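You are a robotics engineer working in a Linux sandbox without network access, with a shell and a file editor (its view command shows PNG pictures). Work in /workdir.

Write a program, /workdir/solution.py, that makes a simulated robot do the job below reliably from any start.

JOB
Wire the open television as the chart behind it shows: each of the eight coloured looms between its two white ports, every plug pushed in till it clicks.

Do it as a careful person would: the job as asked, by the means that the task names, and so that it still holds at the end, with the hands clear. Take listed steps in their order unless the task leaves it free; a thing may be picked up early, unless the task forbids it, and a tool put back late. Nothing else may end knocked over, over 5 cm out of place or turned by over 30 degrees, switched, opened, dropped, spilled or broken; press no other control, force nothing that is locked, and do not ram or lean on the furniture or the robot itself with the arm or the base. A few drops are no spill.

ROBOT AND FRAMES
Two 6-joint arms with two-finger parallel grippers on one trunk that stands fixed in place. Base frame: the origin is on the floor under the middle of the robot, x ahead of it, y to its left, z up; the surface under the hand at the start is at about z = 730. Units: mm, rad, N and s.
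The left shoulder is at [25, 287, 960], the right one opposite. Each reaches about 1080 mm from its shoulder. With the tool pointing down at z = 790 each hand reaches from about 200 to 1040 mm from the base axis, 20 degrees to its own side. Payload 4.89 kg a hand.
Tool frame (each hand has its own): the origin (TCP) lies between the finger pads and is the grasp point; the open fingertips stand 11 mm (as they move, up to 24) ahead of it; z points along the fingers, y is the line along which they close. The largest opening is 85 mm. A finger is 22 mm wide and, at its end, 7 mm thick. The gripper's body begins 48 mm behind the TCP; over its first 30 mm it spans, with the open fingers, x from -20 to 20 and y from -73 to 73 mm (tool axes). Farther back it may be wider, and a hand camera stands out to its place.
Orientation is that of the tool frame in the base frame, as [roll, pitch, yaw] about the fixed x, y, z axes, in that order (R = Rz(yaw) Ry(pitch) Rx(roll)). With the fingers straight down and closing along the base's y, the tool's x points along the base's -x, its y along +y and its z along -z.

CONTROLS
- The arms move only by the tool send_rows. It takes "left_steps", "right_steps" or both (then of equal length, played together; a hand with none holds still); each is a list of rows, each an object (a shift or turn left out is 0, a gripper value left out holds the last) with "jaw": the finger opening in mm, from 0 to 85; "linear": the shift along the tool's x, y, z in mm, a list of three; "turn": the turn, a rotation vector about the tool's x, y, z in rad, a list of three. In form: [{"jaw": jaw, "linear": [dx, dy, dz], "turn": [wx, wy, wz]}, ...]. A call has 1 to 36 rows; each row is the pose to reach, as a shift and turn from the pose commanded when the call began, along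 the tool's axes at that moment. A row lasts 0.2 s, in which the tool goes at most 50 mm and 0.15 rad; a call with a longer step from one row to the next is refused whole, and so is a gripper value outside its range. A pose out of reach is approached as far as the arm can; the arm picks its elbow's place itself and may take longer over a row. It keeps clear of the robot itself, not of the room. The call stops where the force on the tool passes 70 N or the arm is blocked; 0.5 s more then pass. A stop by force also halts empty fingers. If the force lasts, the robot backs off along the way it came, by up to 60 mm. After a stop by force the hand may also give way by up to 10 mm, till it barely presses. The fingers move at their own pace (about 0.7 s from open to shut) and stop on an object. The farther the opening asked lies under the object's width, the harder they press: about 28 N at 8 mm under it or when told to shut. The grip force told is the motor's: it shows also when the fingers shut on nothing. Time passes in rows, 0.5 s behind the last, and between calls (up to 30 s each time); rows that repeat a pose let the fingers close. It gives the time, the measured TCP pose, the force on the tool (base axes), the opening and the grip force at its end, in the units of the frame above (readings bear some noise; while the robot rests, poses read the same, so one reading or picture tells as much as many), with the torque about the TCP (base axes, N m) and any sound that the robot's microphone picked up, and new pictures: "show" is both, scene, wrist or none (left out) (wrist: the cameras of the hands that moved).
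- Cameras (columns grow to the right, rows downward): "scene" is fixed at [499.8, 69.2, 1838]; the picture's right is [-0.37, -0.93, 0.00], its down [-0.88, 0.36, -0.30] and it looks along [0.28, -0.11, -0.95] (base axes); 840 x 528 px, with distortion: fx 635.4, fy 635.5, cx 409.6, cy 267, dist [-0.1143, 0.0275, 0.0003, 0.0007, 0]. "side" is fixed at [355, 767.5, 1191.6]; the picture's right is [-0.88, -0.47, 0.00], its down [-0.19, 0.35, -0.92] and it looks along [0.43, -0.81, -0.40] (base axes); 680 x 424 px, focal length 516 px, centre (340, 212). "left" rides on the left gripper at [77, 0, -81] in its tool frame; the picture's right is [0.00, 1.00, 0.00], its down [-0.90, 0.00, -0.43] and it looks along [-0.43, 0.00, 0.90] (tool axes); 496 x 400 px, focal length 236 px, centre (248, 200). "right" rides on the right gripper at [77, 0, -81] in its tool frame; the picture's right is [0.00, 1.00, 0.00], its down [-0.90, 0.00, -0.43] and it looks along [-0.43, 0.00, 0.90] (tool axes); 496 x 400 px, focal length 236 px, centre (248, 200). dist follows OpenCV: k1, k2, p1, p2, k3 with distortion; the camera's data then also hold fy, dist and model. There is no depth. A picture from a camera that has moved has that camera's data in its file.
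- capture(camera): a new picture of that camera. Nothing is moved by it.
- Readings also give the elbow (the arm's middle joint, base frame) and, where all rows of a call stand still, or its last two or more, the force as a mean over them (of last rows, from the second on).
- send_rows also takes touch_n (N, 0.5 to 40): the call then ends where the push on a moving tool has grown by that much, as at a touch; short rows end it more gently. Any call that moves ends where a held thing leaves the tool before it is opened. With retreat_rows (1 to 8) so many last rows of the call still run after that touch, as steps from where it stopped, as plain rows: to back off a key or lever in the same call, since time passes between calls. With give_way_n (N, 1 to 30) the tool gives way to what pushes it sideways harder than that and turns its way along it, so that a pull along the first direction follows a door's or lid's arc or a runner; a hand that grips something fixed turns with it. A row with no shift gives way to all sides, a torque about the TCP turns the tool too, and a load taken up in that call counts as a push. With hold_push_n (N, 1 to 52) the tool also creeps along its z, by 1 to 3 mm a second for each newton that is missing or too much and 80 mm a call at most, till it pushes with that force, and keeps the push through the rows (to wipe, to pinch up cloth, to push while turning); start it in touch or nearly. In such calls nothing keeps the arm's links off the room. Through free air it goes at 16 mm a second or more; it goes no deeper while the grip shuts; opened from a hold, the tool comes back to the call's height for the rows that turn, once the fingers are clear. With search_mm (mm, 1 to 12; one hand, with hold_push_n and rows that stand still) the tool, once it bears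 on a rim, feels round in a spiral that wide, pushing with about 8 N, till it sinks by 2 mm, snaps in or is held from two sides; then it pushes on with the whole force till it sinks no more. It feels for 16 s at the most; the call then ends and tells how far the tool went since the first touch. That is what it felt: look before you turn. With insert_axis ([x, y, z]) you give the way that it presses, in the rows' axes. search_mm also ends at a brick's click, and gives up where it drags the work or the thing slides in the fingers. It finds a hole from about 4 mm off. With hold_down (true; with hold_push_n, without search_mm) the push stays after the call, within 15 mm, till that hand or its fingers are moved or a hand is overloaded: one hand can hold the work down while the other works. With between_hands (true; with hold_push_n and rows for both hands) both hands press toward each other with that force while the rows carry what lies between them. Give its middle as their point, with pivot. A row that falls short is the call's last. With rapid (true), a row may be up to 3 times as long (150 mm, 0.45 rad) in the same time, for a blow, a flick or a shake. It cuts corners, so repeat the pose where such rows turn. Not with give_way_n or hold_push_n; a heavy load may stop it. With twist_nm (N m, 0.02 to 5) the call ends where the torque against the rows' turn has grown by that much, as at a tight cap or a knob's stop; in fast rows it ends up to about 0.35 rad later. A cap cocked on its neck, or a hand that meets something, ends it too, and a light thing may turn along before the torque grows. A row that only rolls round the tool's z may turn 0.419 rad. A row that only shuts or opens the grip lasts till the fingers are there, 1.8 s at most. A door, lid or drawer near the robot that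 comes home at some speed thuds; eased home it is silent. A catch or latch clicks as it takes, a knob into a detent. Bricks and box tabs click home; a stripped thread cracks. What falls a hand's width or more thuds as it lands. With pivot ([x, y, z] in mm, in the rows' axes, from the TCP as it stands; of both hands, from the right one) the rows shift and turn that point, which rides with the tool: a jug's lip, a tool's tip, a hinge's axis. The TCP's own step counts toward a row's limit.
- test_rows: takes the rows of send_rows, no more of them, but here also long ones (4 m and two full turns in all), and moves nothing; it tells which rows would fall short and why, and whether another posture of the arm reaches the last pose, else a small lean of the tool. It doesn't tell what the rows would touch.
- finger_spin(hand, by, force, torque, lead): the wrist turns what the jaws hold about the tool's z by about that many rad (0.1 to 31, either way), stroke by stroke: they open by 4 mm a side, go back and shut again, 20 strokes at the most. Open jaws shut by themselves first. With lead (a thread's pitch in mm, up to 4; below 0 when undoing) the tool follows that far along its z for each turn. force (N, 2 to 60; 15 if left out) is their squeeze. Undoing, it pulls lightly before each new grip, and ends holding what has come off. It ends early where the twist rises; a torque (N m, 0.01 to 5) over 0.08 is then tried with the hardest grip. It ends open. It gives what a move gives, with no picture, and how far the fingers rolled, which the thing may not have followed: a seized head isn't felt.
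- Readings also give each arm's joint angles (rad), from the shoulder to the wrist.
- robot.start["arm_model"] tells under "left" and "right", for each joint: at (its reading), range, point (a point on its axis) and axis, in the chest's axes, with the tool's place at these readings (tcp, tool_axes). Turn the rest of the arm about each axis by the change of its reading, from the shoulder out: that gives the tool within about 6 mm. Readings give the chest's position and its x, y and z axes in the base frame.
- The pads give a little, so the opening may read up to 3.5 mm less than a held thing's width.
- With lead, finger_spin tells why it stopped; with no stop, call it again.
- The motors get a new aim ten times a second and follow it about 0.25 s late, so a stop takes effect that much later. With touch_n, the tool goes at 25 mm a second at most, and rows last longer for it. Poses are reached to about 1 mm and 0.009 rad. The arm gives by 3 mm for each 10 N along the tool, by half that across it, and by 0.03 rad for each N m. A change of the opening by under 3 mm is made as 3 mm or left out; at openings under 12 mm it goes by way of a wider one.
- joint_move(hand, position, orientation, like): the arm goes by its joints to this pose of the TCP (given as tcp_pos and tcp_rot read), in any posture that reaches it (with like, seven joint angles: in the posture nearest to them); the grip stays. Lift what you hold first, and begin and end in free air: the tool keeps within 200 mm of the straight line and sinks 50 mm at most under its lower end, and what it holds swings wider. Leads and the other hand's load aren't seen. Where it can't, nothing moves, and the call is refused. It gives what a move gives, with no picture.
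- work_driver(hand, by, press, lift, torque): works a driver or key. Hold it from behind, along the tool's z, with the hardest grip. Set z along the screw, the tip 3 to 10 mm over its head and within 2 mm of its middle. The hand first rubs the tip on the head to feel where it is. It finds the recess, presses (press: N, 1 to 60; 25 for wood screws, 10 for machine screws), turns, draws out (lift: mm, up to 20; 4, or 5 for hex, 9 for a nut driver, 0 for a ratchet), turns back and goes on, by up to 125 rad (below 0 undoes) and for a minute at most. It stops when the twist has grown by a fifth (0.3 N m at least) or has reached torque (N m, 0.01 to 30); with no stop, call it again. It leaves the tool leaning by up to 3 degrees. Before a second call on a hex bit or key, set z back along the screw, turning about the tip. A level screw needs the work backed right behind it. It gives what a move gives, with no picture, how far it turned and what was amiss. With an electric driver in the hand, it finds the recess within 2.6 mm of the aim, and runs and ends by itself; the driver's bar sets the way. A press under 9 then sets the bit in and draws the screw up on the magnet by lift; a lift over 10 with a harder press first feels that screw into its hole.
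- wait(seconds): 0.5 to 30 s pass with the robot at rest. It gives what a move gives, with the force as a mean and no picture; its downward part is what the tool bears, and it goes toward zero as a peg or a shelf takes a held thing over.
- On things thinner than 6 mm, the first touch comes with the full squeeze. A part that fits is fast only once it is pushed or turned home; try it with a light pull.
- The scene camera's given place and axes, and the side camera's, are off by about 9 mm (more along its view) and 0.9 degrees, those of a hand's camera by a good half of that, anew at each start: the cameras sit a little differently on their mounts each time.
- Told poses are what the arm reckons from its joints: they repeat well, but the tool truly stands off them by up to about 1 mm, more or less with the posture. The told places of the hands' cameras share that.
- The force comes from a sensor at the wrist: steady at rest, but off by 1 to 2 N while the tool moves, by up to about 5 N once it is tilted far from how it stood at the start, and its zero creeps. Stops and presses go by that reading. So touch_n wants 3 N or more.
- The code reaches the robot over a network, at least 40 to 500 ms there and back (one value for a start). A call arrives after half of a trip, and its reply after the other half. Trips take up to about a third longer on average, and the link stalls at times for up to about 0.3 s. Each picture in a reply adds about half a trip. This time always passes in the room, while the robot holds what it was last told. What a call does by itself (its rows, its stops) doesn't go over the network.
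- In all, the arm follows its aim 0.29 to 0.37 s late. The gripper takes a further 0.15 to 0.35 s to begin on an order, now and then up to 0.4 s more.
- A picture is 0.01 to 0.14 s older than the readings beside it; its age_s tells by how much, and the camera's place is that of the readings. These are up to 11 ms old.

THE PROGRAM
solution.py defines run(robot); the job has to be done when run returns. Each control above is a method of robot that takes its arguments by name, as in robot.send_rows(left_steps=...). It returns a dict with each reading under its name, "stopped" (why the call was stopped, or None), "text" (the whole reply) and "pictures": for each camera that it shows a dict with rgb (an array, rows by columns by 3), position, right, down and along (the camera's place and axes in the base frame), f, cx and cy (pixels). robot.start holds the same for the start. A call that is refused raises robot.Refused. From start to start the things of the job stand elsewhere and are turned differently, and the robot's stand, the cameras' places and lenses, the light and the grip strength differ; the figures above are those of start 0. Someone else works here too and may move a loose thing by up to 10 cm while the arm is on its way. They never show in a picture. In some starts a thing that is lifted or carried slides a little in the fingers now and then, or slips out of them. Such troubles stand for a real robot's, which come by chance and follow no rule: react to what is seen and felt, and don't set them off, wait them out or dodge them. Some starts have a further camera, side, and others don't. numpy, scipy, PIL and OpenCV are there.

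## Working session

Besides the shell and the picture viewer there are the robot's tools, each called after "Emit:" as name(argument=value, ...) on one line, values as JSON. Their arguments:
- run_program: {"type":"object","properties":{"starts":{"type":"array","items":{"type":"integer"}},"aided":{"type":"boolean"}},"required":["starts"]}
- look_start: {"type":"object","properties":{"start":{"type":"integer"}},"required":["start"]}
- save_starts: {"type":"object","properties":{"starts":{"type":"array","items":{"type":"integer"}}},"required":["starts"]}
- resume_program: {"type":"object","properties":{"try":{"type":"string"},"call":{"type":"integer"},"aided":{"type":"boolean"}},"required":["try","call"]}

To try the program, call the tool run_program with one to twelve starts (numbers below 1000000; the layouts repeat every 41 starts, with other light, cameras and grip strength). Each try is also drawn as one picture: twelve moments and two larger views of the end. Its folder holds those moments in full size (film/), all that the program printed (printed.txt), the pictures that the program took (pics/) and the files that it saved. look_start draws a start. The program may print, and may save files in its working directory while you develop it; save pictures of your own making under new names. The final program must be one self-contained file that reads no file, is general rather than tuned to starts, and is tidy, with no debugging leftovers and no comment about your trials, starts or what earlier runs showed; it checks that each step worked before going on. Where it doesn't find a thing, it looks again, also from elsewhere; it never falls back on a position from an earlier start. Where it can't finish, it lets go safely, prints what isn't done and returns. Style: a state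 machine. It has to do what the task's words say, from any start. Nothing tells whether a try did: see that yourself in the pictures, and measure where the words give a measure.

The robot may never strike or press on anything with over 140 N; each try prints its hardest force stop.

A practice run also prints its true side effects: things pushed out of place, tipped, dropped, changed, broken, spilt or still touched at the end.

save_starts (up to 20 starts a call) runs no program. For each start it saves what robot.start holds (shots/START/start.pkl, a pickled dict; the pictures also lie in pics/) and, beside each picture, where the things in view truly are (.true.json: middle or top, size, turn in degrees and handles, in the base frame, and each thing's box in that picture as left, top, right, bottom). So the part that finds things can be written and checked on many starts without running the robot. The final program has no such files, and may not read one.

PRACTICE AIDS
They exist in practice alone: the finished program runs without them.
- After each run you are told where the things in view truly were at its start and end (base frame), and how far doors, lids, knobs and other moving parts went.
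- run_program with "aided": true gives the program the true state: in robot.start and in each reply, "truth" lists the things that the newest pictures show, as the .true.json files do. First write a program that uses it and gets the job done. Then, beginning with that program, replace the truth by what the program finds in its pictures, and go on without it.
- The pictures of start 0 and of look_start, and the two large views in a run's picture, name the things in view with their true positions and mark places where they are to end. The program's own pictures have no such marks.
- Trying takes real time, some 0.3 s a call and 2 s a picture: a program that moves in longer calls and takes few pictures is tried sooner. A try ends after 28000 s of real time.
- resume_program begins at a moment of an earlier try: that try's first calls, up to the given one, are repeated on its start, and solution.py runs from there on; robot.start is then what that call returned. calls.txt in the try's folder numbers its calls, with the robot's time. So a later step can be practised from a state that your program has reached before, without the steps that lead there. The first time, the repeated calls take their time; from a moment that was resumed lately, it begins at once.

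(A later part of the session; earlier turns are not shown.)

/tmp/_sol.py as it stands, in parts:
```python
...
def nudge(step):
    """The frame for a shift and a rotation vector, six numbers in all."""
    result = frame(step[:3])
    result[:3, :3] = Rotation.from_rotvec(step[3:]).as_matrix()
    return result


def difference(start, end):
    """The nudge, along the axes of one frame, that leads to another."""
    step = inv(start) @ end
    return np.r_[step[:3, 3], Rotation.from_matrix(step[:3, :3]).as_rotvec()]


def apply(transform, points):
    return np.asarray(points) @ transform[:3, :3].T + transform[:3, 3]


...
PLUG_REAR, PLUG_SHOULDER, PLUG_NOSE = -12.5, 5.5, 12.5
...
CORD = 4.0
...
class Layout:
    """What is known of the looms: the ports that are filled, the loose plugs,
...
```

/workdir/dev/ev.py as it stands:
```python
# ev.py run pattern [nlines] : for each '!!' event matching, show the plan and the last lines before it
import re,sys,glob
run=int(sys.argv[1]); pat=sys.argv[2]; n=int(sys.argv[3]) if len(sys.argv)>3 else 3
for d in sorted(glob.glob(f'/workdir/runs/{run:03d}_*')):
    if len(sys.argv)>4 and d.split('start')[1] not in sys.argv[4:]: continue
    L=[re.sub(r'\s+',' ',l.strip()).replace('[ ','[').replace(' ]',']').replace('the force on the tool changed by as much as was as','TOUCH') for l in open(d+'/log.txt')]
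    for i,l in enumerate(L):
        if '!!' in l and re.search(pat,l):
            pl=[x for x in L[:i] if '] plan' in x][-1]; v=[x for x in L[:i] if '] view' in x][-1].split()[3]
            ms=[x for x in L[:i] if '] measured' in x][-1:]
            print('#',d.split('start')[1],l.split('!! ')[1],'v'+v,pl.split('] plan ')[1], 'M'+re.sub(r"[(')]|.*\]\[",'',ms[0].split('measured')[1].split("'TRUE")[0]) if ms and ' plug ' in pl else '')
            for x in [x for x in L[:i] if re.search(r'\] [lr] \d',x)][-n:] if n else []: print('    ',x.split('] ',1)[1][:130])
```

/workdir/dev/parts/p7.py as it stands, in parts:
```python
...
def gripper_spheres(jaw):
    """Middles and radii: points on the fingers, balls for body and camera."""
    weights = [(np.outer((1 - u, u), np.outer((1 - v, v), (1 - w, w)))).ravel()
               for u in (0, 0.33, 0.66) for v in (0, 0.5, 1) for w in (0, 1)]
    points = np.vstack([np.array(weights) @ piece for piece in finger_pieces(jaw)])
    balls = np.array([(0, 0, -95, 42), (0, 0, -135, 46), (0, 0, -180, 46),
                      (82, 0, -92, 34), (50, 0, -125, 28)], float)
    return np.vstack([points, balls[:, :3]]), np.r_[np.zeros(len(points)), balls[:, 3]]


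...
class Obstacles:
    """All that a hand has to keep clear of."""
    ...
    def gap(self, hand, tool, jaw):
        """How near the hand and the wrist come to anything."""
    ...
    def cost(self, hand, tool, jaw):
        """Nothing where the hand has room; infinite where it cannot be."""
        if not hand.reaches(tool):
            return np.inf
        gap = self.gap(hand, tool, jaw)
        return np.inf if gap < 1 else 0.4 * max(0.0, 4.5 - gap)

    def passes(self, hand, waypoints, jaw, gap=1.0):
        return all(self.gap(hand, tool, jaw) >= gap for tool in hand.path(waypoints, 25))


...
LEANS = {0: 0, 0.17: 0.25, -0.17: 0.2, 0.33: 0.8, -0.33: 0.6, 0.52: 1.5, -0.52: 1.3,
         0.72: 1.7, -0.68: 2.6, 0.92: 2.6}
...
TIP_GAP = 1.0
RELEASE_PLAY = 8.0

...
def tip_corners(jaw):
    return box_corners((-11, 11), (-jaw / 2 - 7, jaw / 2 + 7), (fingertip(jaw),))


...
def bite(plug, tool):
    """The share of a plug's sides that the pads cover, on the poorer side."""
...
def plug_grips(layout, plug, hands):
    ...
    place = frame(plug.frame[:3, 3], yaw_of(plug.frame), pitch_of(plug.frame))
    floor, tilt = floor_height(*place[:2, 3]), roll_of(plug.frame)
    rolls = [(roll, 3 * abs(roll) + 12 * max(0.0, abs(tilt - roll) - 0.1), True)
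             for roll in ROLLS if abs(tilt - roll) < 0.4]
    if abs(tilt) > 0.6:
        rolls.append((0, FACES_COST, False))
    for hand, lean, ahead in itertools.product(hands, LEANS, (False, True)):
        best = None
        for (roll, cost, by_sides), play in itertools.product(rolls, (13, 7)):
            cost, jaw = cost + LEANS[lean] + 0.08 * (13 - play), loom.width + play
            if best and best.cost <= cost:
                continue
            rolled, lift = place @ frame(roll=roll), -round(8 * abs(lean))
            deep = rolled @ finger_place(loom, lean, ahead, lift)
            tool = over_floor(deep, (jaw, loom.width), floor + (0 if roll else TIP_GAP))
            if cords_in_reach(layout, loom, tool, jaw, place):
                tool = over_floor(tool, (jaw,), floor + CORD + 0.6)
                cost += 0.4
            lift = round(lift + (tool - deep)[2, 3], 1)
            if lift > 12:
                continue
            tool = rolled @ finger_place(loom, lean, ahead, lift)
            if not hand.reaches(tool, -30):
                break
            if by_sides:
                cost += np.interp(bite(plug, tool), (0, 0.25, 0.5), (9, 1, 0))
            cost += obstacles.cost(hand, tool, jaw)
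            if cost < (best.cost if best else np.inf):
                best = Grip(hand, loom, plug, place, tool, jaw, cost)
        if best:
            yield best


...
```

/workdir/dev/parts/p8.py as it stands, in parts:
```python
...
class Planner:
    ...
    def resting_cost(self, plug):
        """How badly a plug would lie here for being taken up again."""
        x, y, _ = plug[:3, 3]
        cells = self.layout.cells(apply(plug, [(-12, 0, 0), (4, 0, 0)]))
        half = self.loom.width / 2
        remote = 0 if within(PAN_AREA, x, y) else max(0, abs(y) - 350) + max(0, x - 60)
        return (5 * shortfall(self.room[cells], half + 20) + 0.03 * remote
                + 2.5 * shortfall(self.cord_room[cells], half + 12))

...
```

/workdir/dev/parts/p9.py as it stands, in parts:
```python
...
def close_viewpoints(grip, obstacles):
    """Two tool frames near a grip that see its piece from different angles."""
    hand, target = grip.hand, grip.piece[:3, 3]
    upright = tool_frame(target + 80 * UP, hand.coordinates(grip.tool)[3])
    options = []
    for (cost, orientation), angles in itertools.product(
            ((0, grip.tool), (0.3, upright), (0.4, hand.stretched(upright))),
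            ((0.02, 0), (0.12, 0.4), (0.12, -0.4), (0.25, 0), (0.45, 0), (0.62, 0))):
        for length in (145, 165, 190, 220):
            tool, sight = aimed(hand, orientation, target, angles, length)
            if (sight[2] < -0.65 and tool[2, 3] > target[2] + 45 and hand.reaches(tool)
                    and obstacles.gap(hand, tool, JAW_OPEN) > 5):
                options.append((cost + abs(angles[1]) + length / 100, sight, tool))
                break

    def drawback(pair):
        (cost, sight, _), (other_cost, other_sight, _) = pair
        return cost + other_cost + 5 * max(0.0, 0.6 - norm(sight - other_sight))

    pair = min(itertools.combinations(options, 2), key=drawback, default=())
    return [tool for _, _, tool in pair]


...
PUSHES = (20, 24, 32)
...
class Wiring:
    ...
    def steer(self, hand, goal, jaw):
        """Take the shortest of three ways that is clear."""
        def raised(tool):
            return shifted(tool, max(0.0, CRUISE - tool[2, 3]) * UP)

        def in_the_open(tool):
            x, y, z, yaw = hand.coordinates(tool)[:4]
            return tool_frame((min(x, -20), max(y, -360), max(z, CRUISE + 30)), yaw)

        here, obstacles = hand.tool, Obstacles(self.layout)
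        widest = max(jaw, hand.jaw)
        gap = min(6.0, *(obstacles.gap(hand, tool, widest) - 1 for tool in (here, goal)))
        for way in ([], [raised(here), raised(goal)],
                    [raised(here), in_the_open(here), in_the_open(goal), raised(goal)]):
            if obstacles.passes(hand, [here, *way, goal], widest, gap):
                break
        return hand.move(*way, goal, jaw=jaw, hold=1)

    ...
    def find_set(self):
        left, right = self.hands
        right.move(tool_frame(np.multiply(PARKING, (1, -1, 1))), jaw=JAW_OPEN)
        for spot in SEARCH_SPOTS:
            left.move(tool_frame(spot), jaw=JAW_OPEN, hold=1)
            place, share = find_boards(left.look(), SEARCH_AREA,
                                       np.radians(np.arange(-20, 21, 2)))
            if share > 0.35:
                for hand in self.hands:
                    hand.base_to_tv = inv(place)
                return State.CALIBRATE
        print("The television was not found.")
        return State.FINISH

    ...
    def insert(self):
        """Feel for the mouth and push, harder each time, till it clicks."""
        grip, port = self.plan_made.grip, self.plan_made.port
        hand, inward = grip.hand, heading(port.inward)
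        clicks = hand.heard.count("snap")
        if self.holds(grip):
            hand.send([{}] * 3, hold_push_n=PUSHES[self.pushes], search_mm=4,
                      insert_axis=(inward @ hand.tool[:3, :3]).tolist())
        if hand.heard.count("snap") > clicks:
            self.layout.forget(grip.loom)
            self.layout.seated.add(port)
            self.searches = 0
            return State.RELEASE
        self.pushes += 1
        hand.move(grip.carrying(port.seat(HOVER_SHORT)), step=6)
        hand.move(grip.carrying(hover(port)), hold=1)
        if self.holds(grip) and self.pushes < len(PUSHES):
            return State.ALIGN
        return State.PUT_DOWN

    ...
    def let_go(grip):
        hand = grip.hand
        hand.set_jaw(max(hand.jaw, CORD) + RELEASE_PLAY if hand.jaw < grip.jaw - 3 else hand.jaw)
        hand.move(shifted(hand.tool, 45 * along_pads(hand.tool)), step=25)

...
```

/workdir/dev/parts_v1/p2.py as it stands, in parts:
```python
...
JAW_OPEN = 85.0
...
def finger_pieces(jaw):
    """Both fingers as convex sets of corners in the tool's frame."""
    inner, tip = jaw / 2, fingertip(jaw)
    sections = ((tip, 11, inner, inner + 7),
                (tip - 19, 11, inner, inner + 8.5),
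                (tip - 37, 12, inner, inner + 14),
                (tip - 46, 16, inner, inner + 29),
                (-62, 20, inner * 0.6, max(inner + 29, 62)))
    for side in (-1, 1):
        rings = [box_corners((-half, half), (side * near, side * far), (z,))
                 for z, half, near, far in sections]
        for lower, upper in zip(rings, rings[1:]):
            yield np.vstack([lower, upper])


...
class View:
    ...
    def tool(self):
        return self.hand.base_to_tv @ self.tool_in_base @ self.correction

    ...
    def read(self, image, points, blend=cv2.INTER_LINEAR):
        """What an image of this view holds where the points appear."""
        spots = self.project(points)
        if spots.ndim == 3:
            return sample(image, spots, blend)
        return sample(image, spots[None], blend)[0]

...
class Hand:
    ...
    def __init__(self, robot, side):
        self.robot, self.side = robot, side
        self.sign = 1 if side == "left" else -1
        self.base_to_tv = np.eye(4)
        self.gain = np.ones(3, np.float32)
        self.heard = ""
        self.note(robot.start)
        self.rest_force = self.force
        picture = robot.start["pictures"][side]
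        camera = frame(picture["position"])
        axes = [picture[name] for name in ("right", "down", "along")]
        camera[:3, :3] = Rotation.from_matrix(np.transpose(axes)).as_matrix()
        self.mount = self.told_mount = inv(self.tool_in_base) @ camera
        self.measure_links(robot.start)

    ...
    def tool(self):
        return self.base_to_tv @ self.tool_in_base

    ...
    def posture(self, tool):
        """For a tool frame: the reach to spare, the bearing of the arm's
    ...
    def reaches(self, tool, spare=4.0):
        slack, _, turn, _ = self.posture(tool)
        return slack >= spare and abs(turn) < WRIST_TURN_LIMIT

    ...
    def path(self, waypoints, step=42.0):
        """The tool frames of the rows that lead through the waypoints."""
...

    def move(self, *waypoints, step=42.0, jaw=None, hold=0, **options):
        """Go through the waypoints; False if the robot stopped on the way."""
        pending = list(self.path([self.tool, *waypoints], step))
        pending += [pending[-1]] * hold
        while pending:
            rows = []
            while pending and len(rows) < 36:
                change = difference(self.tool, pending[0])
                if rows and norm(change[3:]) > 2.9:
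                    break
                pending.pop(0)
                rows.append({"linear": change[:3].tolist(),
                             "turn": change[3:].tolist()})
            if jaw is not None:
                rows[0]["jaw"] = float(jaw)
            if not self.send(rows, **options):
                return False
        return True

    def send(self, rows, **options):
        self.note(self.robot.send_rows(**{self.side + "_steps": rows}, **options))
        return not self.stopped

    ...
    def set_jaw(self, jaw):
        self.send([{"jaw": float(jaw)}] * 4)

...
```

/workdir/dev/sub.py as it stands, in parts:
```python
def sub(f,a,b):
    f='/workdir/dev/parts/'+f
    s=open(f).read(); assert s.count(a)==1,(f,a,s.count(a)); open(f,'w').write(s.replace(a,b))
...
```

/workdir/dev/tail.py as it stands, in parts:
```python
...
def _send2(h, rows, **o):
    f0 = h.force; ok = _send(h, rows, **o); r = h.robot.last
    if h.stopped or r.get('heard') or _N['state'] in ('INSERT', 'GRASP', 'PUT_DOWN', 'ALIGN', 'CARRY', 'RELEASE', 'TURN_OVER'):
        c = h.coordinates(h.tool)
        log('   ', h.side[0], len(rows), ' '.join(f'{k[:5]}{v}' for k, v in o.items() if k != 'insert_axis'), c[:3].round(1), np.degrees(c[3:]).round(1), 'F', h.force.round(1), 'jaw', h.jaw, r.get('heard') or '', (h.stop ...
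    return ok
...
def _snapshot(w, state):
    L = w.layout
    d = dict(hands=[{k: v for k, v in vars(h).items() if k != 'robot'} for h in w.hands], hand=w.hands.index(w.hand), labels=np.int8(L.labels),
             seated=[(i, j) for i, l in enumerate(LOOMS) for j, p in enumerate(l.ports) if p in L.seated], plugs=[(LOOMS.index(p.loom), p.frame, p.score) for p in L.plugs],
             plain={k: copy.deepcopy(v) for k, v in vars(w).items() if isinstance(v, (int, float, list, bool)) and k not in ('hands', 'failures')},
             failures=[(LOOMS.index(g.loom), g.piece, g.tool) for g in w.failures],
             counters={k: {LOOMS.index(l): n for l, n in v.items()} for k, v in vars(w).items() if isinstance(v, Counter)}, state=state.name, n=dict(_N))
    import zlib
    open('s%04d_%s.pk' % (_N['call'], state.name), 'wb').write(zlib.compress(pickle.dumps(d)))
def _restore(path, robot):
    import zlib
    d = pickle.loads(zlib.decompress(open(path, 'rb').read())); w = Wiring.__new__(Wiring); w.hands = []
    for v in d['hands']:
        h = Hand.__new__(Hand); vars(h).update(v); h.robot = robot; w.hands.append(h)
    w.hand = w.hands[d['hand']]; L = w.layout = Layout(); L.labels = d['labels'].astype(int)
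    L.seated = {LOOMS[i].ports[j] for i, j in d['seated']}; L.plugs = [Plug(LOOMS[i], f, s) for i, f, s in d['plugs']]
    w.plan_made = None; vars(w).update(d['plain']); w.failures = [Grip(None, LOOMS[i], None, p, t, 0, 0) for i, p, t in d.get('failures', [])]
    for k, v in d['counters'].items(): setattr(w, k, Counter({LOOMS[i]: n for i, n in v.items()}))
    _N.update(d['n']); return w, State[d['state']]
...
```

```bash
cd /workdir/dev; cp -r parts parts_v2; python - <<'EOF'
from sub import *
sub('p9.py','''            hand.send([{}] * 3, hold_push_n=PUSHES[self.pushes], search_mm=4,
                      insert_axis=(inward @ hand.tool[:3, :3]).tolist())''','''            hand.send([{}] * 3, hold_push_n=PUSHES[self.pushes], search_mm=4,
                      insert_axis=(inward @ hand.tool[:3, :3]).tolist(),
                      pivot=apply(grip.held, (PLUG_NOSE - 0.5, 0, 0)).tolist())''')
sub('p2.py','''    sections = ((tip, 11, inner, inner + 7),
                (tip - 19, 11, inner, inner + 8.5),
                (tip - 37, 12, inner, inner + 14),
                (tip - 46, 16, inner, inner + 29),''','''    sections = ((tip, 11, inner, inner + 8),
                (tip - 9, 11, inner, inner + 12.5),
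                (tip - 21, 11, inner, inner + 15.5),
                (tip - 36, 12, inner, inner + 19),
                (tip - 46, 16, inner, inner + 29),''')
sub('p7.py','''for u in (0, 0.33, 0.66) for v in (0, 0.5, 1) for w in (0, 1)]''','''for u in (0, 0.5) for v, w in ((0, 0), (1, 0), *[(i / 4, 1) for i in range(5)])]''')
sub('p7.py','''return np.inf if gap < 1 else 0.4 * max(0.0, 4.5 - gap)''','''return np.inf if gap < 0.4 else 0.5 * max(0.0, 3 - gap)''')
sub('p7.py','''waypoints, jaw, gap=1.0):''','''waypoints, jaw, gap=0.2):''')
sub('p7.py','RELEASE_PLAY = 8.0','RELEASE_PLAY = 6.0\nPLAYS = {13: 0, 8: 0.4, 5.5: 1}')
sub('p7.py','''itertools.product(rolls, (13, 7)):
            cost, jaw = cost + LEANS[lean] + 0.08 * (13 - play), loom.width + play''','''itertools.product(rolls, PLAYS):
            cost, jaw = cost + LEANS[lean] + PLAYS[play], loom.width + play''')
sub('p7.py','''(-jaw / 2 - 7, jaw / 2 + 7)''','''(-jaw / 2 - 8, jaw / 2 + 8)''')
sub('p7.py','''            if by_sides:
                cost += np.interp(bite(plug, tool), (0, 0.25, 0.5), (9, 1, 0))''','''            if by_sides:
                cost += np.interp(bite(plug, tool), (0.1, 0.25, 0.5), (9, 1, 0), left=np.inf)''')
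sub('p8.py','half + 20) + 0.03','half + 25) + 0.03')
sub('p9.py','''        hand.set_jaw(max(hand.jaw, CORD) + RELEASE_PLAY if hand.jaw < grip.jaw - 3 else hand.jaw)
''','''        if hand.jaw < grip.jaw - 3:
            hand.set_jaw(max(hand.jaw + RELEASE_PLAY, 12))
''')
sub('p9.py','''tool[2, 3] > target[2] + 45 and hand.reaches(tool)
                    and obstacles.gap(hand, tool, JAW_OPEN) > 5):''','''tool[2, 3] > target[2] + 45 and hand.reaches(tool, 12)
                    and obstacles.gap(hand, tool, JAW_OPEN) > 14):''')
sub('p9.py','gap = min(6.0, *(','gap = min(12.0, *(')
sub('p2.py','''    def move(self, *waypoints, step=42.0, jaw=None, hold=0, **options):
        """Go through the waypoints; False if the robot stopped on the way."""
        pending = list(self.path([self.tool, *waypoints], step))
''','''    def paced(self, tools):
        """Divide the rows near obstacles, and where the arm is so nearly
        straight that its elbow would have to move fast."""
        tools = [self.tool, *tools]
        gaps = [max(0.0, self.surroundings.gap(self, tool, self.jaw)) if self.surroundings
                else np.inf for tool in tools]
        bends = np.sqrt([8 * max(0.0, self.posture(tool)[0]) / self.arm_length for tool in tools])
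        for i, (before, after) in enumerate(zip(tools, tools[1:])):
            change = difference(before, after)
            size = max(norm(change[:3]), 310 * norm(change[3:]))
            parts = max(size / (14 + min(gaps[i:i + 2])), abs(bends[i + 1] - bends[i]) / 0.15, 1)
            for share in np.linspace(0, 1, int(np.ceil(parts)) + 1)[1:]:
                yield before @ nudge(share * change)

    def move(self, *waypoints, step=42.0, jaw=None, hold=0, **options):
        """Go through the waypoints; False if the robot stopped on the way."""
        pending = list(self.paced(self.path([self.tool, *waypoints], step)))
''')
sub('p2.py','''        self.gain = np.ones(3, np.float32)
''','''        self.surroundings = None
        self.gain = np.ones(3, np.float32)
''')
sub('p9.py','''                    hand.base_to_tv = inv(place)
''','''                    hand.base_to_tv, hand.surroundings = inv(place), Obstacles(self.layout)
''')
s=open('tail.py').read()
s=s.replace("if k != 'robot'}","if k not in ('robot', 'surroundings')}").replace("h.robot = robot; w.hands","h.robot = robot; h.surroundings = Obstacles(Layout()); w.hands").replace("if k != 'insert_axis')","if k not in ('insert_axis', 'pivot'))")
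open('tail.py','w').write(s)
EOF
grep -h END ../runs/013_*/log.txt | cut -c1-60; python ev.py 013 'shift' 0 | cut -c1-200
```

```text
[582 1390s] END seated 16 sim 1390s real 1567s cpu 101s 72:s
[803 1796s] END seated 16 sim 1796s real 2157s cpu 114s 74:G
[745 1652s] END seated 16 sim 1652s real 1847s cpu 120s 73:G
[545 1279s] END seated 16 sim 1279s real 1389s cpu 88s 57:IN
[553 1510s] END seated 16 sim 1510s real 1586s cpu 100s 99:I
[570 1361s] END seated 16 sim 1361s real 1468s cpu 97s 57:IN
[693 1718s] END seated 16 sim 1718s real 1931s cpu 122s 55:I
[569 1328s] END seated 16 sim 1328s real 1503s cpu 95s 100:I
# 13 72:shift(green) v26 green r plug [-17. -119.3 766.7][-98.7 0.1 0.] tool[-99. -0. 0.] jaw20 b0.78 gc0.5 -> [-52. -119.] lay-99 c5.6 M-98.7 0.1 2.1], 1.74, 
# 13 141:shift(purple) v44 purple l cord [-64.2 -147.5 762.][98. 0. 0.] tool[98. -0. 0.] jaw13 b0.00 gc0.9 -> [-35. -166.] lay98 c6.5 
# 13 204:shift(brown) v60 brown l cord [-17.7 130. 762.][-74.2 0. 0.] tool[-74. -0. 0.] jaw13 b0.00 gc0.7 -> [-48. 148.] lay-74 c6.3 
# 14 118:shift(pink) v37 pink r cord [-8.2 -57.5 762.][-95.6 0. 0.] tool[-96. -0. 0.] jaw13 b0.00 gc0.5 -> [-8. -23.] lay-96 c6.3 
# 14 292:shift(brown) v82 brown l cord [-14.8 121. 762.][-62.6 0. 0.] tool[-63. -0. 0.] jaw13 b0.00 gc1.0 -> [-33. 91.] lay-63 c6.2 
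# 14 402:shift(orange) v109 orange l cord [71. 42.7 762.][162. 0. 0.] tool[-18. 17. -0.] jaw13 b0.00 gc0.9 -> [70. 8.] lay162 c8.2 
# 14 417:shift(orange) v113 orange r plug [48.4 55.3 765.6][113.4 3.1 -0.] tool[113. -3. -0.] jaw30 b0.70 gc0.0 -> [-12. 57.] lay113 c9.6 M113.4 3.1 -2.5], 1.81, 
# 14 447:shift(orange) v121 orange r cord [75.5 29. 762.][164.2 0. 0.] tool[164. -17. 0.] jaw13 b0.00 gc0.9 -> [74. -6.] lay164 c12.2 
# 14 584:shift(red) v155 red l plug [-14.8 60.1 765.4][149.9 11.1 0.] tool[-30. 11. 0.] jaw29 b0.70 gc0.7 -> [-18. -30.] lay150 c6.9 M149.9 11.1 2.7], 1.84, 
# 14 763:shift(blue) v199 blue l plug [-73.6 -12.2 765.9][-158.9 9. 0.] tool[-159. -9. 0.] jaw35 b0.54 gc0.4 -> [-23. -44.] lay-159 c6.4 M-158.9 9. 0.3], 1.85, 
# 23 215:shift(green) v59 green r cord [-10. -52.7 762.][-23.8 0. 0.] tool[-24. -0. 0.] jaw13 b0.00 gc0.9 -> [20. -35.] lay-24 c6.0 
# 23 228:shift(green) v62 green r cord [41. -50.6 762.][-23.4 0. 0.] tool[-23. -0. 0.] jaw13 b0.00 gc0.5 -> [41. -16.] lay-23 c7.9 
# 23 283:shift(purple) v77 purple r cord [-67.5 -138.5 762.][107.8 0. 0.] tool[108. -0. 0.] jaw13 b0.00 gc0.7 -> [-38. -157.] lay108 c6.4 
# 23 496:shift(red) v132 red r plug [-49.1 -27.7 766.4][-176.7 -3.4 0.] tool[3. -3. 0.] jaw35 b0.47 gc0.5 -> [-19. -46.] lay-177 c6.2 M-176.7 -3.4 -4.9], 1.81, 
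# 23 544:shift(red) v143 red r plug [74.5 70.5 766.1][106.3 9.7 -0.] tool[106. 0. -0.] jaw35 b0.62 gc0.2 -> [56. 41.] lay106 c8.0 M106.3 9.7 -2.6], 1.57, 
# 23 557:shift(red) v146 red r cord [89. 36.7 762.][-158.3 0. 0.] tool[22. -0. 0.] jaw13 b0.00 gc0.5 -> [58. -14.] lay-158 c9.7 
# 23 672:shift(blue) v177 blue r cord [8. -251.5 732.][12.8 0. 0.] tool[13. -0. 0.] jaw13 b0.00 gc0.5 -> [7. -287.] lay13 c5.8 
# 29 242:shift(brown) v67 brown l cord [-18. 128.5 762.][-71.4 0. 0.] tool[-71. -0. 0.] jaw13 b0.00 gc0.7 -> [-48. 147.] lay-71 c6.3 
# 29 470:shift(red) v124 red r cord [29.5 -38. 762.][-129.8 0. 0.] tool[-130. -0. 0.] jaw13 b0.00 gc0.3 -> [30. -3.] lay-130 c6.3 
# 4 122:shift(green) v39 green l plug [-72.1 104.6 765.3][78.4 -0.2 -0.] tool[78. 0. 6.] jaw20 b0.62 gc1.0 -> [-37. 105.] lay78 c6.1 M78.4 -0.2 -0.3], 1.69, 
# 4 299:shift(brown) v86 brown l cord [-18.9 128.5 762.][-70.9 0. 0.] tool[-71. -0. 0.] jaw13 b0.00 gc0.7 -> [-49. 147.] lay-71 c6.4 
# 5 120:shift(green) v34 green r cord [-4. -57.7 762.][-16.6 0. 0.] tool[-17. -0. 0.] jaw13 b0.00 gc0.7 -> [26. -40.] lay-17 c5.8 
# 5 227:shift(purple) v64 purple r cord [-68.5 -137. 762.][107.2 0. 0.] tool[107. -0. 0.] jaw13 b0.00 gc0.7 -> [-39. -156.] lay107 c6.3 
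# 6 99:shift(green) v32 green l cord [-79. 70. 762.][89.9 0. 0.] tool[90. -0. 0.] jaw13 b0.00 gc0.5 -> [-44. 70.] lay90 c5.7 
# 6 145:shift(green) v42 green l cord [-55.6 85. 762.][116.8 0. 0.] tool[117. -0. 0.] jaw13 b0.00 gc0.3 -> [-21. 85.] lay117 c7.8 
# 6 282:shift(brown) v76 brown l cord [-74.4 55. 762.][-85.6 0. 0.] tool[-86. -0. 0.] jaw13 b0.00 gc0.3 -> [-14. 55.] lay-86 c8.4 
# 6 315:shift(yellow) v84 yellow r cord [101. -468.5 732.][149.3 0. 0.] tool[149. -32. 0.] jaw13 b0.00 gc2.0 -> [43. -364.] lay149 c7.8 
# 6 413:shift(yellow) v110 yellow r plug [-5.1 -156. 771.4][4.2 18.2 0.] tool[4. -18. 11.] jaw26 b0.70 gc2.0 -> [-4. -36.] lay4 c9.4 M4.2 18.2 18.], 1.38, 
# 6 553:shift(red) v145 red r cord [107.7 -5. 762.][-128.2 0. 0.] tool[-128. -0. 0.] jaw13 b0.00 gc0.7 -> [56. 26.] lay-128 c5.9 
# 7 190:shift(brown) v54 brown l cord [-15. 118. 762.][-58.8 0. 0.] tool[-59. -0. 0.] jaw13 b0.00 gc0.5 -> [-45. 136.] lay-59 c6.3 
# 7 358:shift(red) v97 red l plug [-20.5 53.4 765.6][152.7 12.6 0.] tool[-27. 13. -0.] jaw35 b0.54 gc0.4 -> [-22. -7.] lay153 c6.2 M152.7 12.6 0.6], 1.77, 
# 7 375:shift(red) v101 red r plug [-29.8 0.8 764.9][-178.9 0.7 0.] tool[1. 1. 0.] jaw29 b0.70 gc0.5 -> [-31. -34.] lay-179 c7.7 M-178.9 0.7 0.5], 1.75, 
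# 7 389:shift(red) v105 red r plug [-34. -31.6 765.4][-166.8 2.6 0.] tool[13. 3. 0.] jaw35 b0.70 gc0.0 -> [-16. -1.] lay-167 c9.8 M-166.8 2.6 -1.1], 1.74, 
```

```bash
cd /workdir/dev; cat lays.py | head -40; python lays.py 13 | cut -c1-170 | head -80
```

```text
import re,sys,glob
rows=[]
for run in sys.argv[1:]:
  for d in sorted(glob.glob(f'/workdir/runs/{int(run):03d}_*')):
    L=[re.sub(r'\s+',' ',l.strip()).replace('[ ','[').replace(' ]',']') for l in open(d+'/log.txt')]
    first={};plan=None;st='';done=set()
    for l in L:
        m=re.match(r'\[(\d+) (\d+)s\] (.*)',l)
        if not m: continue
        c,t,b=m.groups()
        if re.match(r'[A-Z_]+ \d',b):
            if st=='INSERT' and b.startswith('RELEASE') and plan.split()[1] not in first: first[plan.split()[1]]=plan
            st=b.split()[0]; continue
        if b.startswith('plan'):
            plan=b; n=b.split()[1]
            if n in first and n not in done and (st=='INSPECT'):
                done.add(n); f=first[n]
                rows.append((n,re.search(r'-> (.*?) c',f).group(1),f.split()[2],d.split('start')[1],c,re.search(r'(plug|cord) .*?\]\[.*?\]',b).group(0),meas if 'plug' in b else '',re.search(r'gc\S+',b).group(0)))
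        if b.startswith('measured'): meas='roll'+(re.search(r'\]\[\S+ \S+ (\S+)\]',b).group(1) if 'None' not in b else '?')
for r in sorted(rows): print(*r)
blue MAIN lay-66 r 13 550 plug [-38.3 102.2 764.7][124. 0.8 0.] roll0.7 gc0.5
blue MAIN lay-66 r 14 733 plug [-42.5 99.8 764.7][126.2 -0.1 0.] roll-0.4 gc0.5
blue MAIN lay-66 r 23 714 plug [-34.1 105.3 764.4][120.6 1.9 0.] roll0.1 gc0.0
blue MAIN lay-66 r 29 520 plug [-34.4 103.7 765.5][121.6 1. 0.] roll-0.2 gc0.4
blue MAIN lay-66 r 4 527 plug [-35.3 103.8 765.4][121.5 2.3 0.] roll0.1 gc0.4
blue MAIN lay-66 r 5 502 plug [-32.7 105.1 765.2][120.5 1.3 0.] roll-0.4 gc0.0
blue MAIN lay-66 r 6 661 plug [-25.8 108.1 765.5][117.5 2. 0.] roll0.7 gc0.3
blue MAIN lay-66 r 7 537 plug [-36.1 103.4 765.7][121.2 7.8 0.] roll-0.5 gc0.4
brown POWER lay76 l 6 263 cord [-43.5 122.5 762.][-124.4 0. 0.]  gc1.4
brown POWER lay92 l 23 383 plug [-13.7 15.7 765.5][-65.7 4.3 -0.] roll0.2 gc0.5
brown POWER lay92 l 5 286 plug [-31.4 13.9 764.8][-73.4 3.9 -0.] roll1.2 gc0.8
brown SWITCH lay108 l 14 287 cord [-14.8 121. 762.][-62.6 0. 0.]  gc1.0
brown SWITCH lay112 l 13 199 cord [-17.7 130. 762.][-74.2 0. 0.]  gc0.7
brown SWITCH lay112 l 29 237 cord [-18. 128.5 762.][-71.4 0. 0.]  gc0.7
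brown SWITCH lay112 l 4 294 cord [-18.9 128.5 762.][-70.9 0. 0.]  gc0.7
brown SWITCH lay112 l 7 185 cord [-15. 118. 762.][-58.8 0. 0.]  gc0.5
green MAIN lay-80 l 4 115 plug [-72.1 104.6 765.3][78.4 -0.2 -0.] roll-0.3 gc1.0
green MAIN lay-80 l 6 71 plug [-72.3 104.6 766.5][78.4 4.1 0.] roll-0.6 gc1.0
green SPK L lay100 l 13 66 plug [-17. -119.3 766.7][-98.7 0.1 0.] roll2.1 gc0.5
green SPK L lay100 r 29 82 plug [-21.7 -114.3 765.3][-103.8 -0.6 0.] roll0.2 gc0.6
green SPK L lay100 r 5 82 plug [-24.2 -117.3 764.7][-102.5 -0.7 0.] roll0.8 gc0.6
green SPK L lay92 l 23 144 plug [-42.3 -121.5 764.6][-106.8 -1. 0.] roll-5.5 gc0.0
green SPK L lay96 l 14 172 plug [-31.5 -124. 765.6][-101.8 -1.2 0.] roll1. gc0.6
green SPK L lay96 l 7 68 plug [-31.6 -121.8 765.][-102.4 0.7 0.] roll1. gc0.2
orange MAIN lay-54 r 13 500 plug [-28.5 88.5 765.7][130. 2.4 0.] roll-0.3 gc0.5
orange MAIN lay-54 r 14 357 plug [-27.2 87.3 765.4][131.4 0.5 0.] roll-0.1 gc0.0
orange MAIN lay-54 r 23 620 plug [-27.5 88.5 765.8][128.7 5.6 0.] roll0.3 gc0.0
orange MAIN lay-54 r 29 136 plug [-21.1 89.2 764.9][134.4 0.2 0.] roll1.8 gc1.3
orange MAIN lay-54 r 4 471 plug [-29.6 87.4 765.5][129.1 2.3 0.] roll0.5 gc0.5
orange MAIN lay-54 r 5 545 plug [-28.7 88.2 765.7][130.7 2.7 0.] roll1. gc0.0
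orange MAIN lay-54 r 6 617 plug [-29.8 87.5 765.6][129.3 2.1 0.] roll0.6 gc0.5
orange MAIN lay-54 r 7 452 plug [-28.1 91.5 764.][134.7 1.1 0.] roll0.3 gc0.0
pink LIGHT lay104 l 23 68 plug [-11.1 -97.8 764.6][-91.2 -1.4 0.] roll1.3 gc2.1
pink LIGHT lay156 l 4 416 plug [88.7 -7.2 764.7][-24.1 -2.3 0.] roll1.8 gc0.0
pink LIGHT lay164 l 13 311 plug [89.9 1.3 765.7][-20.5 -1. 0.] roll1.1 gc0.0
pink LIGHT lay164 l 5 402 plug [91.2 12.3 765.6][-17. -0.9 0.] roll0.4 gc0.0
pink LIGHT lay164 l 6 465 plug [90.3 -1.1 765.7][-20.7 -1.6 0.] roll0.1 gc0.0
pink LIGHT lay164 l 7 295 plug [90.3 2.3 764.7][-20.6 -1.3 -0.] roll2.4 gc0.0
pink POWER lay66 r 29 370 plug [-46.4 -99. 774.7][-97.6 -1.6 0.] roll-5.6 gc0.0
pink POWER lay70 l 14 69 plug [-19.4 -101.7 765.9][-111.8 0.7 0.] roll-1.5 gc1.1
purple KEYS lay-112 r 14 226 plug [-12. -46.9 766.9][80.8 14.3 0.] roll-3.8 gc0.0
purple KEYS lay-112 r 29 180 plug [-11.2 -46.9 767.4][80.7 14. 0.] roll-7. gc0.3
purple KEYS lay-112 r 6 220 plug [-11. -47.4 767.1][80.6 13. 0.] roll-1.8 gc0.0
purple KEYS lay-112 r 7 122 plug [-11.1 -45.7 766.5][81.3 13.7 0.] roll-3.8 gc0.0
purple MAIN lay-72 r 4 239 plug [-73.1 -65.9 767.1][98.2 6.3 0.] roll-21.8 gc2.0
purple MAIN lay-80 r 13 124 cord [-68.9 -123.5 762.][116.7 0. 0.]  gc0.5
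purple MAIN lay-80 r 23 278 cord [-67.5 -138.5 762.][107.8 0. 0.]  gc0.7
purple MAIN lay-80 r 5 222 cord [-68.5 -137. 762.][107.2 0. 0.]  gc0.7
red MAIN lay-38 r 14 578 plug [-14.8 60.1 765.4][149.9 11.1 0.] roll2.7 gc0.7
red MAIN lay-38 r 7 352 plug [-20.5 53.4 765.6][152.7 12.6 0.] roll0.6 gc0.4
red MAIN lay2 r 23 490 plug [-49.1 -27.7 766.4][-176.7 -3.4 0.] roll-4.9 gc0.5
red POWER lay38 l 13 451 plug [-6. -49.3 766.2][-163.2 6.7 0.] roll-0.3 gc0.0
red POWER lay38 l 4 66 plug [-2.9 -54.1 766.4][-153.7 0.7 -0.] roll-0.1 gc0.6
red POWER lay38 l 6 515 plug [-3.4 -55.9 765.4][-152.4 -0.3 0.] roll0.2 gc0.8
red POWER lay38 r 29 421 plug [-1.6 -57.3 765.8][-151.8 0.7 -0.] roll0.8 gc1.4
red POWER lay38 r 5 453 plug [-9.7 -46. 765.3][-157.2 -0.2 0.] roll0.2 gc0.0
yellow SPK R lay-140 r 14 522 plug [49.9 -14.2 765.4][46.6 -0.7 0.] roll-3.3 gc0.8
yellow SPK R lay-140 r 29 307 plug [52.6 -16. 765.1][44.4 -0.2 0.] roll2.7 gc0.0
yellow SPK R lay-156 l 4 360 plug [69.2 -42.5 764.4][26.9 -1.4 -0.] roll-1.9 gc0.0
yellow SPK R lay-156 r 13 267 plug [66.1 -36.4 765.8][27. -1.5 -0.] roll6.2 gc0.1
yellow SPK R lay-156 r 23 444 plug [66.5 -36.1 765.][26.4 -1. -0.] roll-1.3 gc0.0
yellow SPK R lay-156 r 5 336 plug [65. -35.8 766.][27.4 -0.3 -0.] roll-0.1 gc0.0
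yellow SPK R lay-156 r 6 351 plug [66.8 -38.4 765.][24.5 -1.8 0.] roll-0.5 gc0.0
yellow SPK R lay-156 r 7 249 plug [68.2 -37.6 764.8][28.3 -1.5 -0.] roll-0.1 gc0.0
```

```bash
cd /workdir/dev; python ev.py 013 'PUT_DOWN|PLAN>|INSPECT>|>VERIFY|VERIFY>' 2 | cut -c1-200; grep -h '] *out' ../runs/013_*/log.txt | awk '{print $4,$5,$6,$7}' | awk '{k=$1" "$2; a[k]=a[k]" "$NF} END{for(k in a) print k, a[k]}' | sort
```

```text
# 13 356:INSERT>PUT_DOWN(red) v98 red l plug [72.3 286.4 734.5][-0.3 -0.6 0.] tool[-0. -9. 0.] jaw35 b0.57 gc0.2 -> POWER lay38 c0.4 M-0.3 -0.6 -0.6], 1.88, 
     l 3 [106.5 62.7 795.7] [90. -10.1 -0.3] F [-0.7 -0.2 -0.5] jaw 22.0
     l 2 [106.9 62. 809.6] [90. -10.2 -0.3] F [-0.4 -0.2 -0.7] jaw 22.0
# 13 396:INSERT>PUT_DOWN(red) v107 red r plug [98.1 48.3 764.8][80.8 -3.1 0.] tool[81. 3. 0.] jaw35 b0.54 gc0.0 -> MAIN lay-38 c1.2 M80.8 -3.1 -3.3], 1.18, 
     r 3 [107.6 -48.8 794.9] [-90.5 -0.4 -0.3] F [0.8 -0.5 -0.9] jaw 22.0
     r 2 [107.7 -48.7 807.6] [-90. -0.2 -0.8] F [0.4 -0.6 -1.3] jaw 22.0
# 13 415:ALIGN>PUT_DOWN(red) v112 red l plug [-28.8 55.8 768.3][160.9 7.3 0.] tool[-19. 17. -0.] jaw35 b0.56 gc0.9 -> POWER lay38 c1.2 M160.9 7.3 -7.4], 1.78, 
     l 24 [-20.6 -47.2 997.] [-142.4 3.6 4.] F [-0.3 0.6 -0.6] jaw 22.5
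     l 21 touch9 [108.9 62.1 808.1] [-91. 11.3 4.8] F [-0.4 -0.2 0.3] jaw 22.0
# 14 273:PLAN>SURVEY(brown) v77 brown l plug [-122.2 343.1 735.1][179.1 0.9 0.] tool[-1. 1. -0.] jaw30 b0.70 gc0.0 -> SWITCH lay108 c1.1 M179.1 0.9 1.9], 1.72, 
     l 4 [-84. 187.3 794.3] [-0.1 4.3 -0.2] F [0.2 0.8 -0.4] jaw 24.8
     l 2 [-84.6 187.3 839.4] [-0.2 4.3 -0.2] F [0.1 0.9 -0.6] jaw 24.8
# 14 370:ALIGN>PUT_DOWN(orange) v102 orange r plug [-27.2 87.3 765.4][131.4 0.5 0.] tool[131. -0. 0.] jaw30 b0.70 gc0.0 -> POWER lay131 c0.0 M131.4 0.5 -0.1], 1.81, 
     r 2 [64.8 65.3 793.1] [89.5 0.5 0.4] F [4.5 4.1 1.1] jaw 16.8
     r 2 [64.1 56.3 805.7] [89.6 0.2 0.6] F [-0.6 -0.7 0.9] jaw 16.8
# 14 385:CARRY>PUT_DOWN(orange) v106 orange r plug [59.2 70.9 765.4][103.4 2.1 -0.] tool[103. -2. -0.] jaw24 b0.70 gc0.5 -> [89. 52.] lay103 c6.1 M103.4 2.1 -1.6], 1.69, 
     r 4 [61.3 62.6 785.1] [103.3 -2.1 -0.2] F [-0.5 -0.9 1.1] jaw 17.2
     r 7 touch9 [61.5 62.8 785.8] [103.2 -2.3 -0.8] F [-1.1 -2.5 1.2] jaw 17.2 TOUCH
# 14 432:ALIGN>PUT_DOWN(orange) v118 orange r plug [1.7 39.4 765.4][140.5 3.4 0.] tool[140. -3. 0.] jaw30 b0.47 gc0.5 -> POWER lay140 c0.5 M140.5 3.4 1.], 1.84, 
     r 4 [6.6 35.2 788.8] [140.5 -3.5 0.2] F [-1. -0.8 0.7] jaw 16.8
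     r 13 touch9 [65.4 60.3 810.9] [89.8 0.5 -5.5] F [-0.2 -1. 0.5] jaw 16.8
# 14 618:INSERT>PUT_DOWN(red) v162 red r plug [-28.2 20.3 765.9][149.1 8.1 0.] tool[-31. -33. 0.] jaw35 b0.36 gc2.7 -> POWER lay149 c2.7 M149.1 8.1 -0.9], 1.58, 
     r 3 [107.4 63.7 797.8] [-90.3 -29.3 -0.5] F [-0.8 0.7 3.8] jaw 22.0
     r 2 [107.7 54.7 809.9] [-90.4 -28.8 -0.1] F [0.6 -1.5 1.5] jaw 22.0
# 14 641:ALIGN>PUT_DOWN(red) v168 red r plug [66.9 31.5 767.6][86. 9.7 -0.] tool[89. 20. -6.] jaw35 b0.47 gc2.2 -> POWER lay86 c2.2 M86. 9.7 -12.7], 1.7, 
     r 2 [107.5 58.3 795.9] [93. 20.4 -2.3] F [-1. -0.8 4.4] jaw 22.0
     r 2 [106.5 50.7 806.1] [92.5 19.4 -2.5] F [0.3 -0.8 1.4] jaw 22.0
# 14 669:ALIGN>PUT_DOWN(red) v175 red r plug [34.9 24.6 770.9][103.9 -4.3 -0.] tool[-71. -45. 8.] jaw35 b0.26 gc3.6 -> POWER lay104 c3.6 M103.9 -4.3 -12.5], 1.83, 
     r 3 [109.1 47.5 795.] [-91.1 -44.6 -3.8] F [1.1 -1.9 1.1] jaw 22.0
     r 2 [108.5 49.2 807.6] [-91.8 -44. -4.1] F [1.8 -1.9 1.5] jaw 22.0
# 14 746:ALIGN>PUT_DOWN(blue) v195 blue l plug [-42.5 99.8 764.7][126.2 -0.1 0.] tool[-54. -0. 0.] jaw35 b0.47 gc0.5 -> PANEL lay126 c0.5 M126.2 -0.1 -0.4], 1.78, 
     l 2 [-72.1 -36.4 803.3] [-0.1 -2.4 -0.1] F [1.5 1.2 0.2] jaw 22.0
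     l 2 [-70. -37. 810.4] [-0.1 -1.9 -0.3] F [0.9 0.7 0.9] jaw 22.0
# 23 168:INSERT>PUT_DOWN(green) v47 green r plug [-42.3 -121.5 764.6][-106.8 -1. 0.] tool[-107. 1. 0.] jaw26 b0.62 gc0.0 -> MAIN lay-107 c0.0 M-106.8 -1. -5.5], 1.72, 
     r 3 [-15.8 -103.2 793.9] [-1. -2.2 -0.5] F [0.1 -0.1 -0.5] jaw 12.8
     r 2 [-17. -102.8 808.8] [-0.5 -2.2 -0.5] F [-0.5 -0.4 -0.1] jaw 12.8
# 23 315:INSERT>PUT_DOWN(purple) v84 purple r plug [-67.8 -88.8 764.5][103.5 2.6 -0.] tool[-76. 3. 0.] jaw26 b0.62 gc0.2 -> KEYS lay104 c0.2 M103.5 2.6 6.5], 1.76, 
     r 2 [-70.4 -175. 796.3] [1.9 -4.8 0.5] F [-0.5 -0.7 0.8] jaw 12.8
     r 2 [-69.6 -175.5 807.5] [1.9 -4.8 0.5] F [-0.4 -0.3 -0.1] jaw 12.8
# 23 407:CARRY>PUT_DOWN(yellow) v107 yellow r plug [-111.9 -446.1 735.3][162.4 0.3 0.] tool[-18. 19. -0.] jaw26 b0.52 gc0.6 -> SPK R lay-156 c0.9 M162.4 0.3 2.9], 1.7, 
     r 4 [-107.8 -447.1 757.5] [-17.6 19.4 0.] F [-0.7 -1. 0.3] jaw 13.3
     r 9 [-45.7 -452.5 874.8] [-17.5 19.2 -0.4] F [-0.3 -0.7 -0.4] jaw 13.3 the arm was blocked; the commanded pose is now the
# 23 528:INSERT>PUT_DOWN(red) v139 red r plug [-29.6 -45.2 765.3][-148.3 0.5 -0.] tool[32. -18. 0.] jaw35 b0.39 gc1.2 -> POWER lay-148 c1.2 M-148.3 0.5 -0.1], 1.85, 
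     r 3 [107.2 51.7 794.9] [-90.1 -19.3 -0.3] F [-0.4 -0.5 0.9] jaw 21.9
     r 2 [108.1 53. 808.5] [-90. -19.1 -0.2] F [-1. -0.5 1.7] jaw 21.9
# 4 156:PLAN>SURVEY(green) v47 green l plug [-37.1 105.3 766.3][74.1 -2.6 0.] tool[-106. -3. 0.] jaw26 b0.70 gc0.0 -> SPK L lay74 c0.0 M74.1 -2.6 0.7], 1.63, 
     l 4 [-83.5 96.1 794.] [-0.4 -1. -0.2] F [-0.8 -0.5 0.2] jaw 20.9
     l 2 [-83.9 96. 839.3] [-0.4 -1. -0.2] F [-1. 0. 0.1] jaw 21.1
# 4 168:INSPECT>SURVEY(purple) v52 purple r plug [7.2 -318. 735.][-153. 0. -0.] tool[27. 0. 0.] jaw26 b0.47 gc0.5 -> KEYS lay-112 c0.8 M None
     l 4 [-83.5 96.1 794.] [-0.4 -1. -0.2] F [-0.8 -0.5 0.2] jaw 20.9
     l 2 [-83.9 96. 839.3] [-0.4 -1. -0.2] F [-1. 0. 0.1] jaw 21.1
# 4 202:INSERT>PUT_DOWN(yellow) v60 yellow r plug [-113.7 -334.9 735.7][-171.9 1.1 0.] tool[8. 1. -6.] jaw26 b0.70 gc0.3 -> SPK R lay-156 c0.4 M-171.9 1.1 10.3], 1.64, 
     r 3 [-80.4 -94.1 792.5] [-0.2 -2.1 -5.4] F [-28. -3.7 4.5] jaw 13.6
     r 2 [-62. -95.4 808.2] [-0.5 1.7 -5.4] F [0.1 -0.5 0.3] jaw 13.2
# 5 106:INSERT>PUT_DOWN(green) v31 green r plug [-24.2 -117.3 764.7][-102.5 -0.7 0.] tool[-102. -18. -0.] jaw26 b0.49 gc0.6 -> MAIN lay-102 c1.0 M-102.5 -0.7 0.8], 1.76, 
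     r 3 [-10.6 -104.7 796.5] [0.4 -20.4 -0.3] F [1.8 -1.4 -1.4] jaw 12.8
     r 2 [-11.8 -104.1 811.6] [0.7 -20.6 -0.8] F [1.1 -1. -1.9] jaw 12.8
# 5 152:INSPECT>SURVEY() v43 purple r plug [-162.2 -227.7 735.][173.6 0. 0.] tool[-6. 0. -0.] jaw20 b0.70 gc1.9 -> KEYS lay-112 c2.2 M171.9 3.4 6.5], 1.81, 
     r 4 [-3.3 -103.3 794.8] [0.2 -5.7 -0.4] F [0. -1.7 0.1] jaw 20.8
     r 2 [-3.4 -103.5 839.4] [0.2 -5.6 -0.4] F [1.1 -1.2 -0.5] jaw 20.8
# 6 131:INSERT>PUT_DOWN(green) v39 green l plug [-40.1 104.7 765.1][76.4 1.2 0.] tool[-104. 1. -0.] jaw26 b0.70 gc0.0 -> SPK L lay76 c0.0 M76.4 1.2 -2.], 1.63, 
     l 3 [-71.2 96.3 793.7] [0.1 0.6 0.7] F [-0.2 -0.3 0.7] jaw 12.9
     l 2 [-71. 96.3 807.6] [0.1 0.1 0.6] F [-0.1 -0.2 -0.1] jaw 12.9
# 6 268:CARRY>PUT_DOWN(brown) v73 brown l cord [-43.5 122.5 762.][-124.4 0. 0.] tool[-124. -0. 0.] jaw13 b0.00 gc1.4 -> [-27. 92.] lay-124 c6.5 
     l 4 [-43.3 122.6 784.5] [-124.2 0.1 -0.1] F [-0.2 -0.5 -0.1] jaw 1.3
     l 7 touch9 [-36. 111.8 805.5] [-124.2 -0.1 -0.2] F [2.4 3.5 -2.9] jaw 1.3 TOUCH
# 6 375:INSERT>PUT_DOWN(yellow) v100 yellow r plug [66.8 -38.4 765.][24.5 -1.8 0.] tool[25. 2. 0.] jaw26 b0.62 gc0.0 -> MAIN lay25 c0.0 M24.5 -1.8 -0.5], 1.62, 
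     r 3 [-17.2 -148.8 793.5] [-0.1 1. -0.2] F [0.8 0.6 -0.6] jaw 12.9
     r 2 [-17.1 -149.1 809.1] [-0.6 1.4 -0.2] F [-0.5 0.6 -1.2] jaw 12.9
# 6 398:ALIGN>PUT_DOWN(yellow) v106 yellow r plug [-6.1 -151.1 774.][-5.9 14. 0.] tool[-6. -33. -0.] jaw26 b0.69 gc0.6 -> MAIN lay-6 c2.0 M-5.9 14. 0.5], 1.45, 
     r 2 [-14.3 -147.9 801.3] [-1.4 -26.2 -2.1] F [0.2 0.8 -0.7] jaw 12.9
     r 2 touch6 [-13.1 -148.3 800.3] [-1.5 -26.5 -2.1] F [-0.8 0.7 1.1] jaw 12.9 TOUCH
# 6 539:INSERT>PUT_DOWN(red) v142 red r plug [-3.4 -55.9 765.4][-152.4 -0.3 0.] tool[-152. 10. 0.] jaw29 b0.54 gc0.8 -> MAIN lay-152 c0.8 M-152.4 -0.3 0.2], 1.76, 
     r 4 [107.1 -47. 797.4] [-89.5 7.4 1.1] F [0. 1.1 -0.9] jaw 22.1
     r 2 [106.9 -48. 809.3] [-89.4 6.8 0.3] F [-0.5 0.5 -1.2] jaw 22.1
# 7 496:INSERT>PUT_DOWN(blue) v131 blue r plug [-58. -301.2 734.5][-162.5 -0.6 0.] tool[-162. 1. 0.] jaw35 b0.62 gc0.0 -> MAIN lay-66 c0.1 M-162.5 -0.6 1.], 1.62, 
     r 2 [31.7 -52.5 796.4] [-90.1 -0.4 0.4] F [1.1 -0.1 1.] jaw 22.0
     r 2 [30.8 -48.8 807.] [-90.1 -0.9 0.1] F [0.9 0.1 0.7] jaw 22.0
blue MAIN  -0.41 -0.59 0.43 0.21 -0.11 -0.01 -1.52 0.64
blue PANEL  -0.1 0.02 -0.31 -0.0 0.1 -0.07 0.05 0.48
brown POWER  -0.55 -0.24 0.03 -0.43 -0.36 0.59 -0.3 -0.1
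brown SWITCH  -0.0 0.09 -0.03 0.1 -0.06 -0.06 0.21 -0.12
green MAIN  -0.3 0.16 -0.14 -0.55 -0.34 -0.06 -0.51 -0.33
green SPK  0.43 0.4 0.28 0.78 0.13 -0.2 -0.1 0.23
orange MAIN  -0.21 -0.4 0.54 0.08 0.16 -0.09 -1.45 1.03
orange POWER  -0.74 -0.29 -1.89 -1.13 -0.22 -1.08 0.06 -1.29
pink LIGHT  0.69 0.13 0.25 -0.13 -0.21 -0.14 -0.03 0.19
pink POWER  -0.99 0.45 -1.49 -1.08 -0.52 -1.19 -0.27 -1.37
purple KEYS  0.14 0.14 -0.25 0.21 0.18 -0.06 0.2 0.39
purple MAIN  -0.51 -1.22 0.9 -0.35 0.14 -0.01 -0.75 -0.49
red MAIN  0.0 0.0 0.0 0.0 0.0 0.34 0.0 0.0
red POWER  0.0 0.0 0.0 0.0 0.0 0.0 0.0 0.0
yellow MAIN  -0.15 -0.52 0.51 -0.04 -0.15 -0.37 -0.29 -0.43
yellow SPK  0.09 0.21 0.15 0.37 0.24 0.22 0.28 0.46
```

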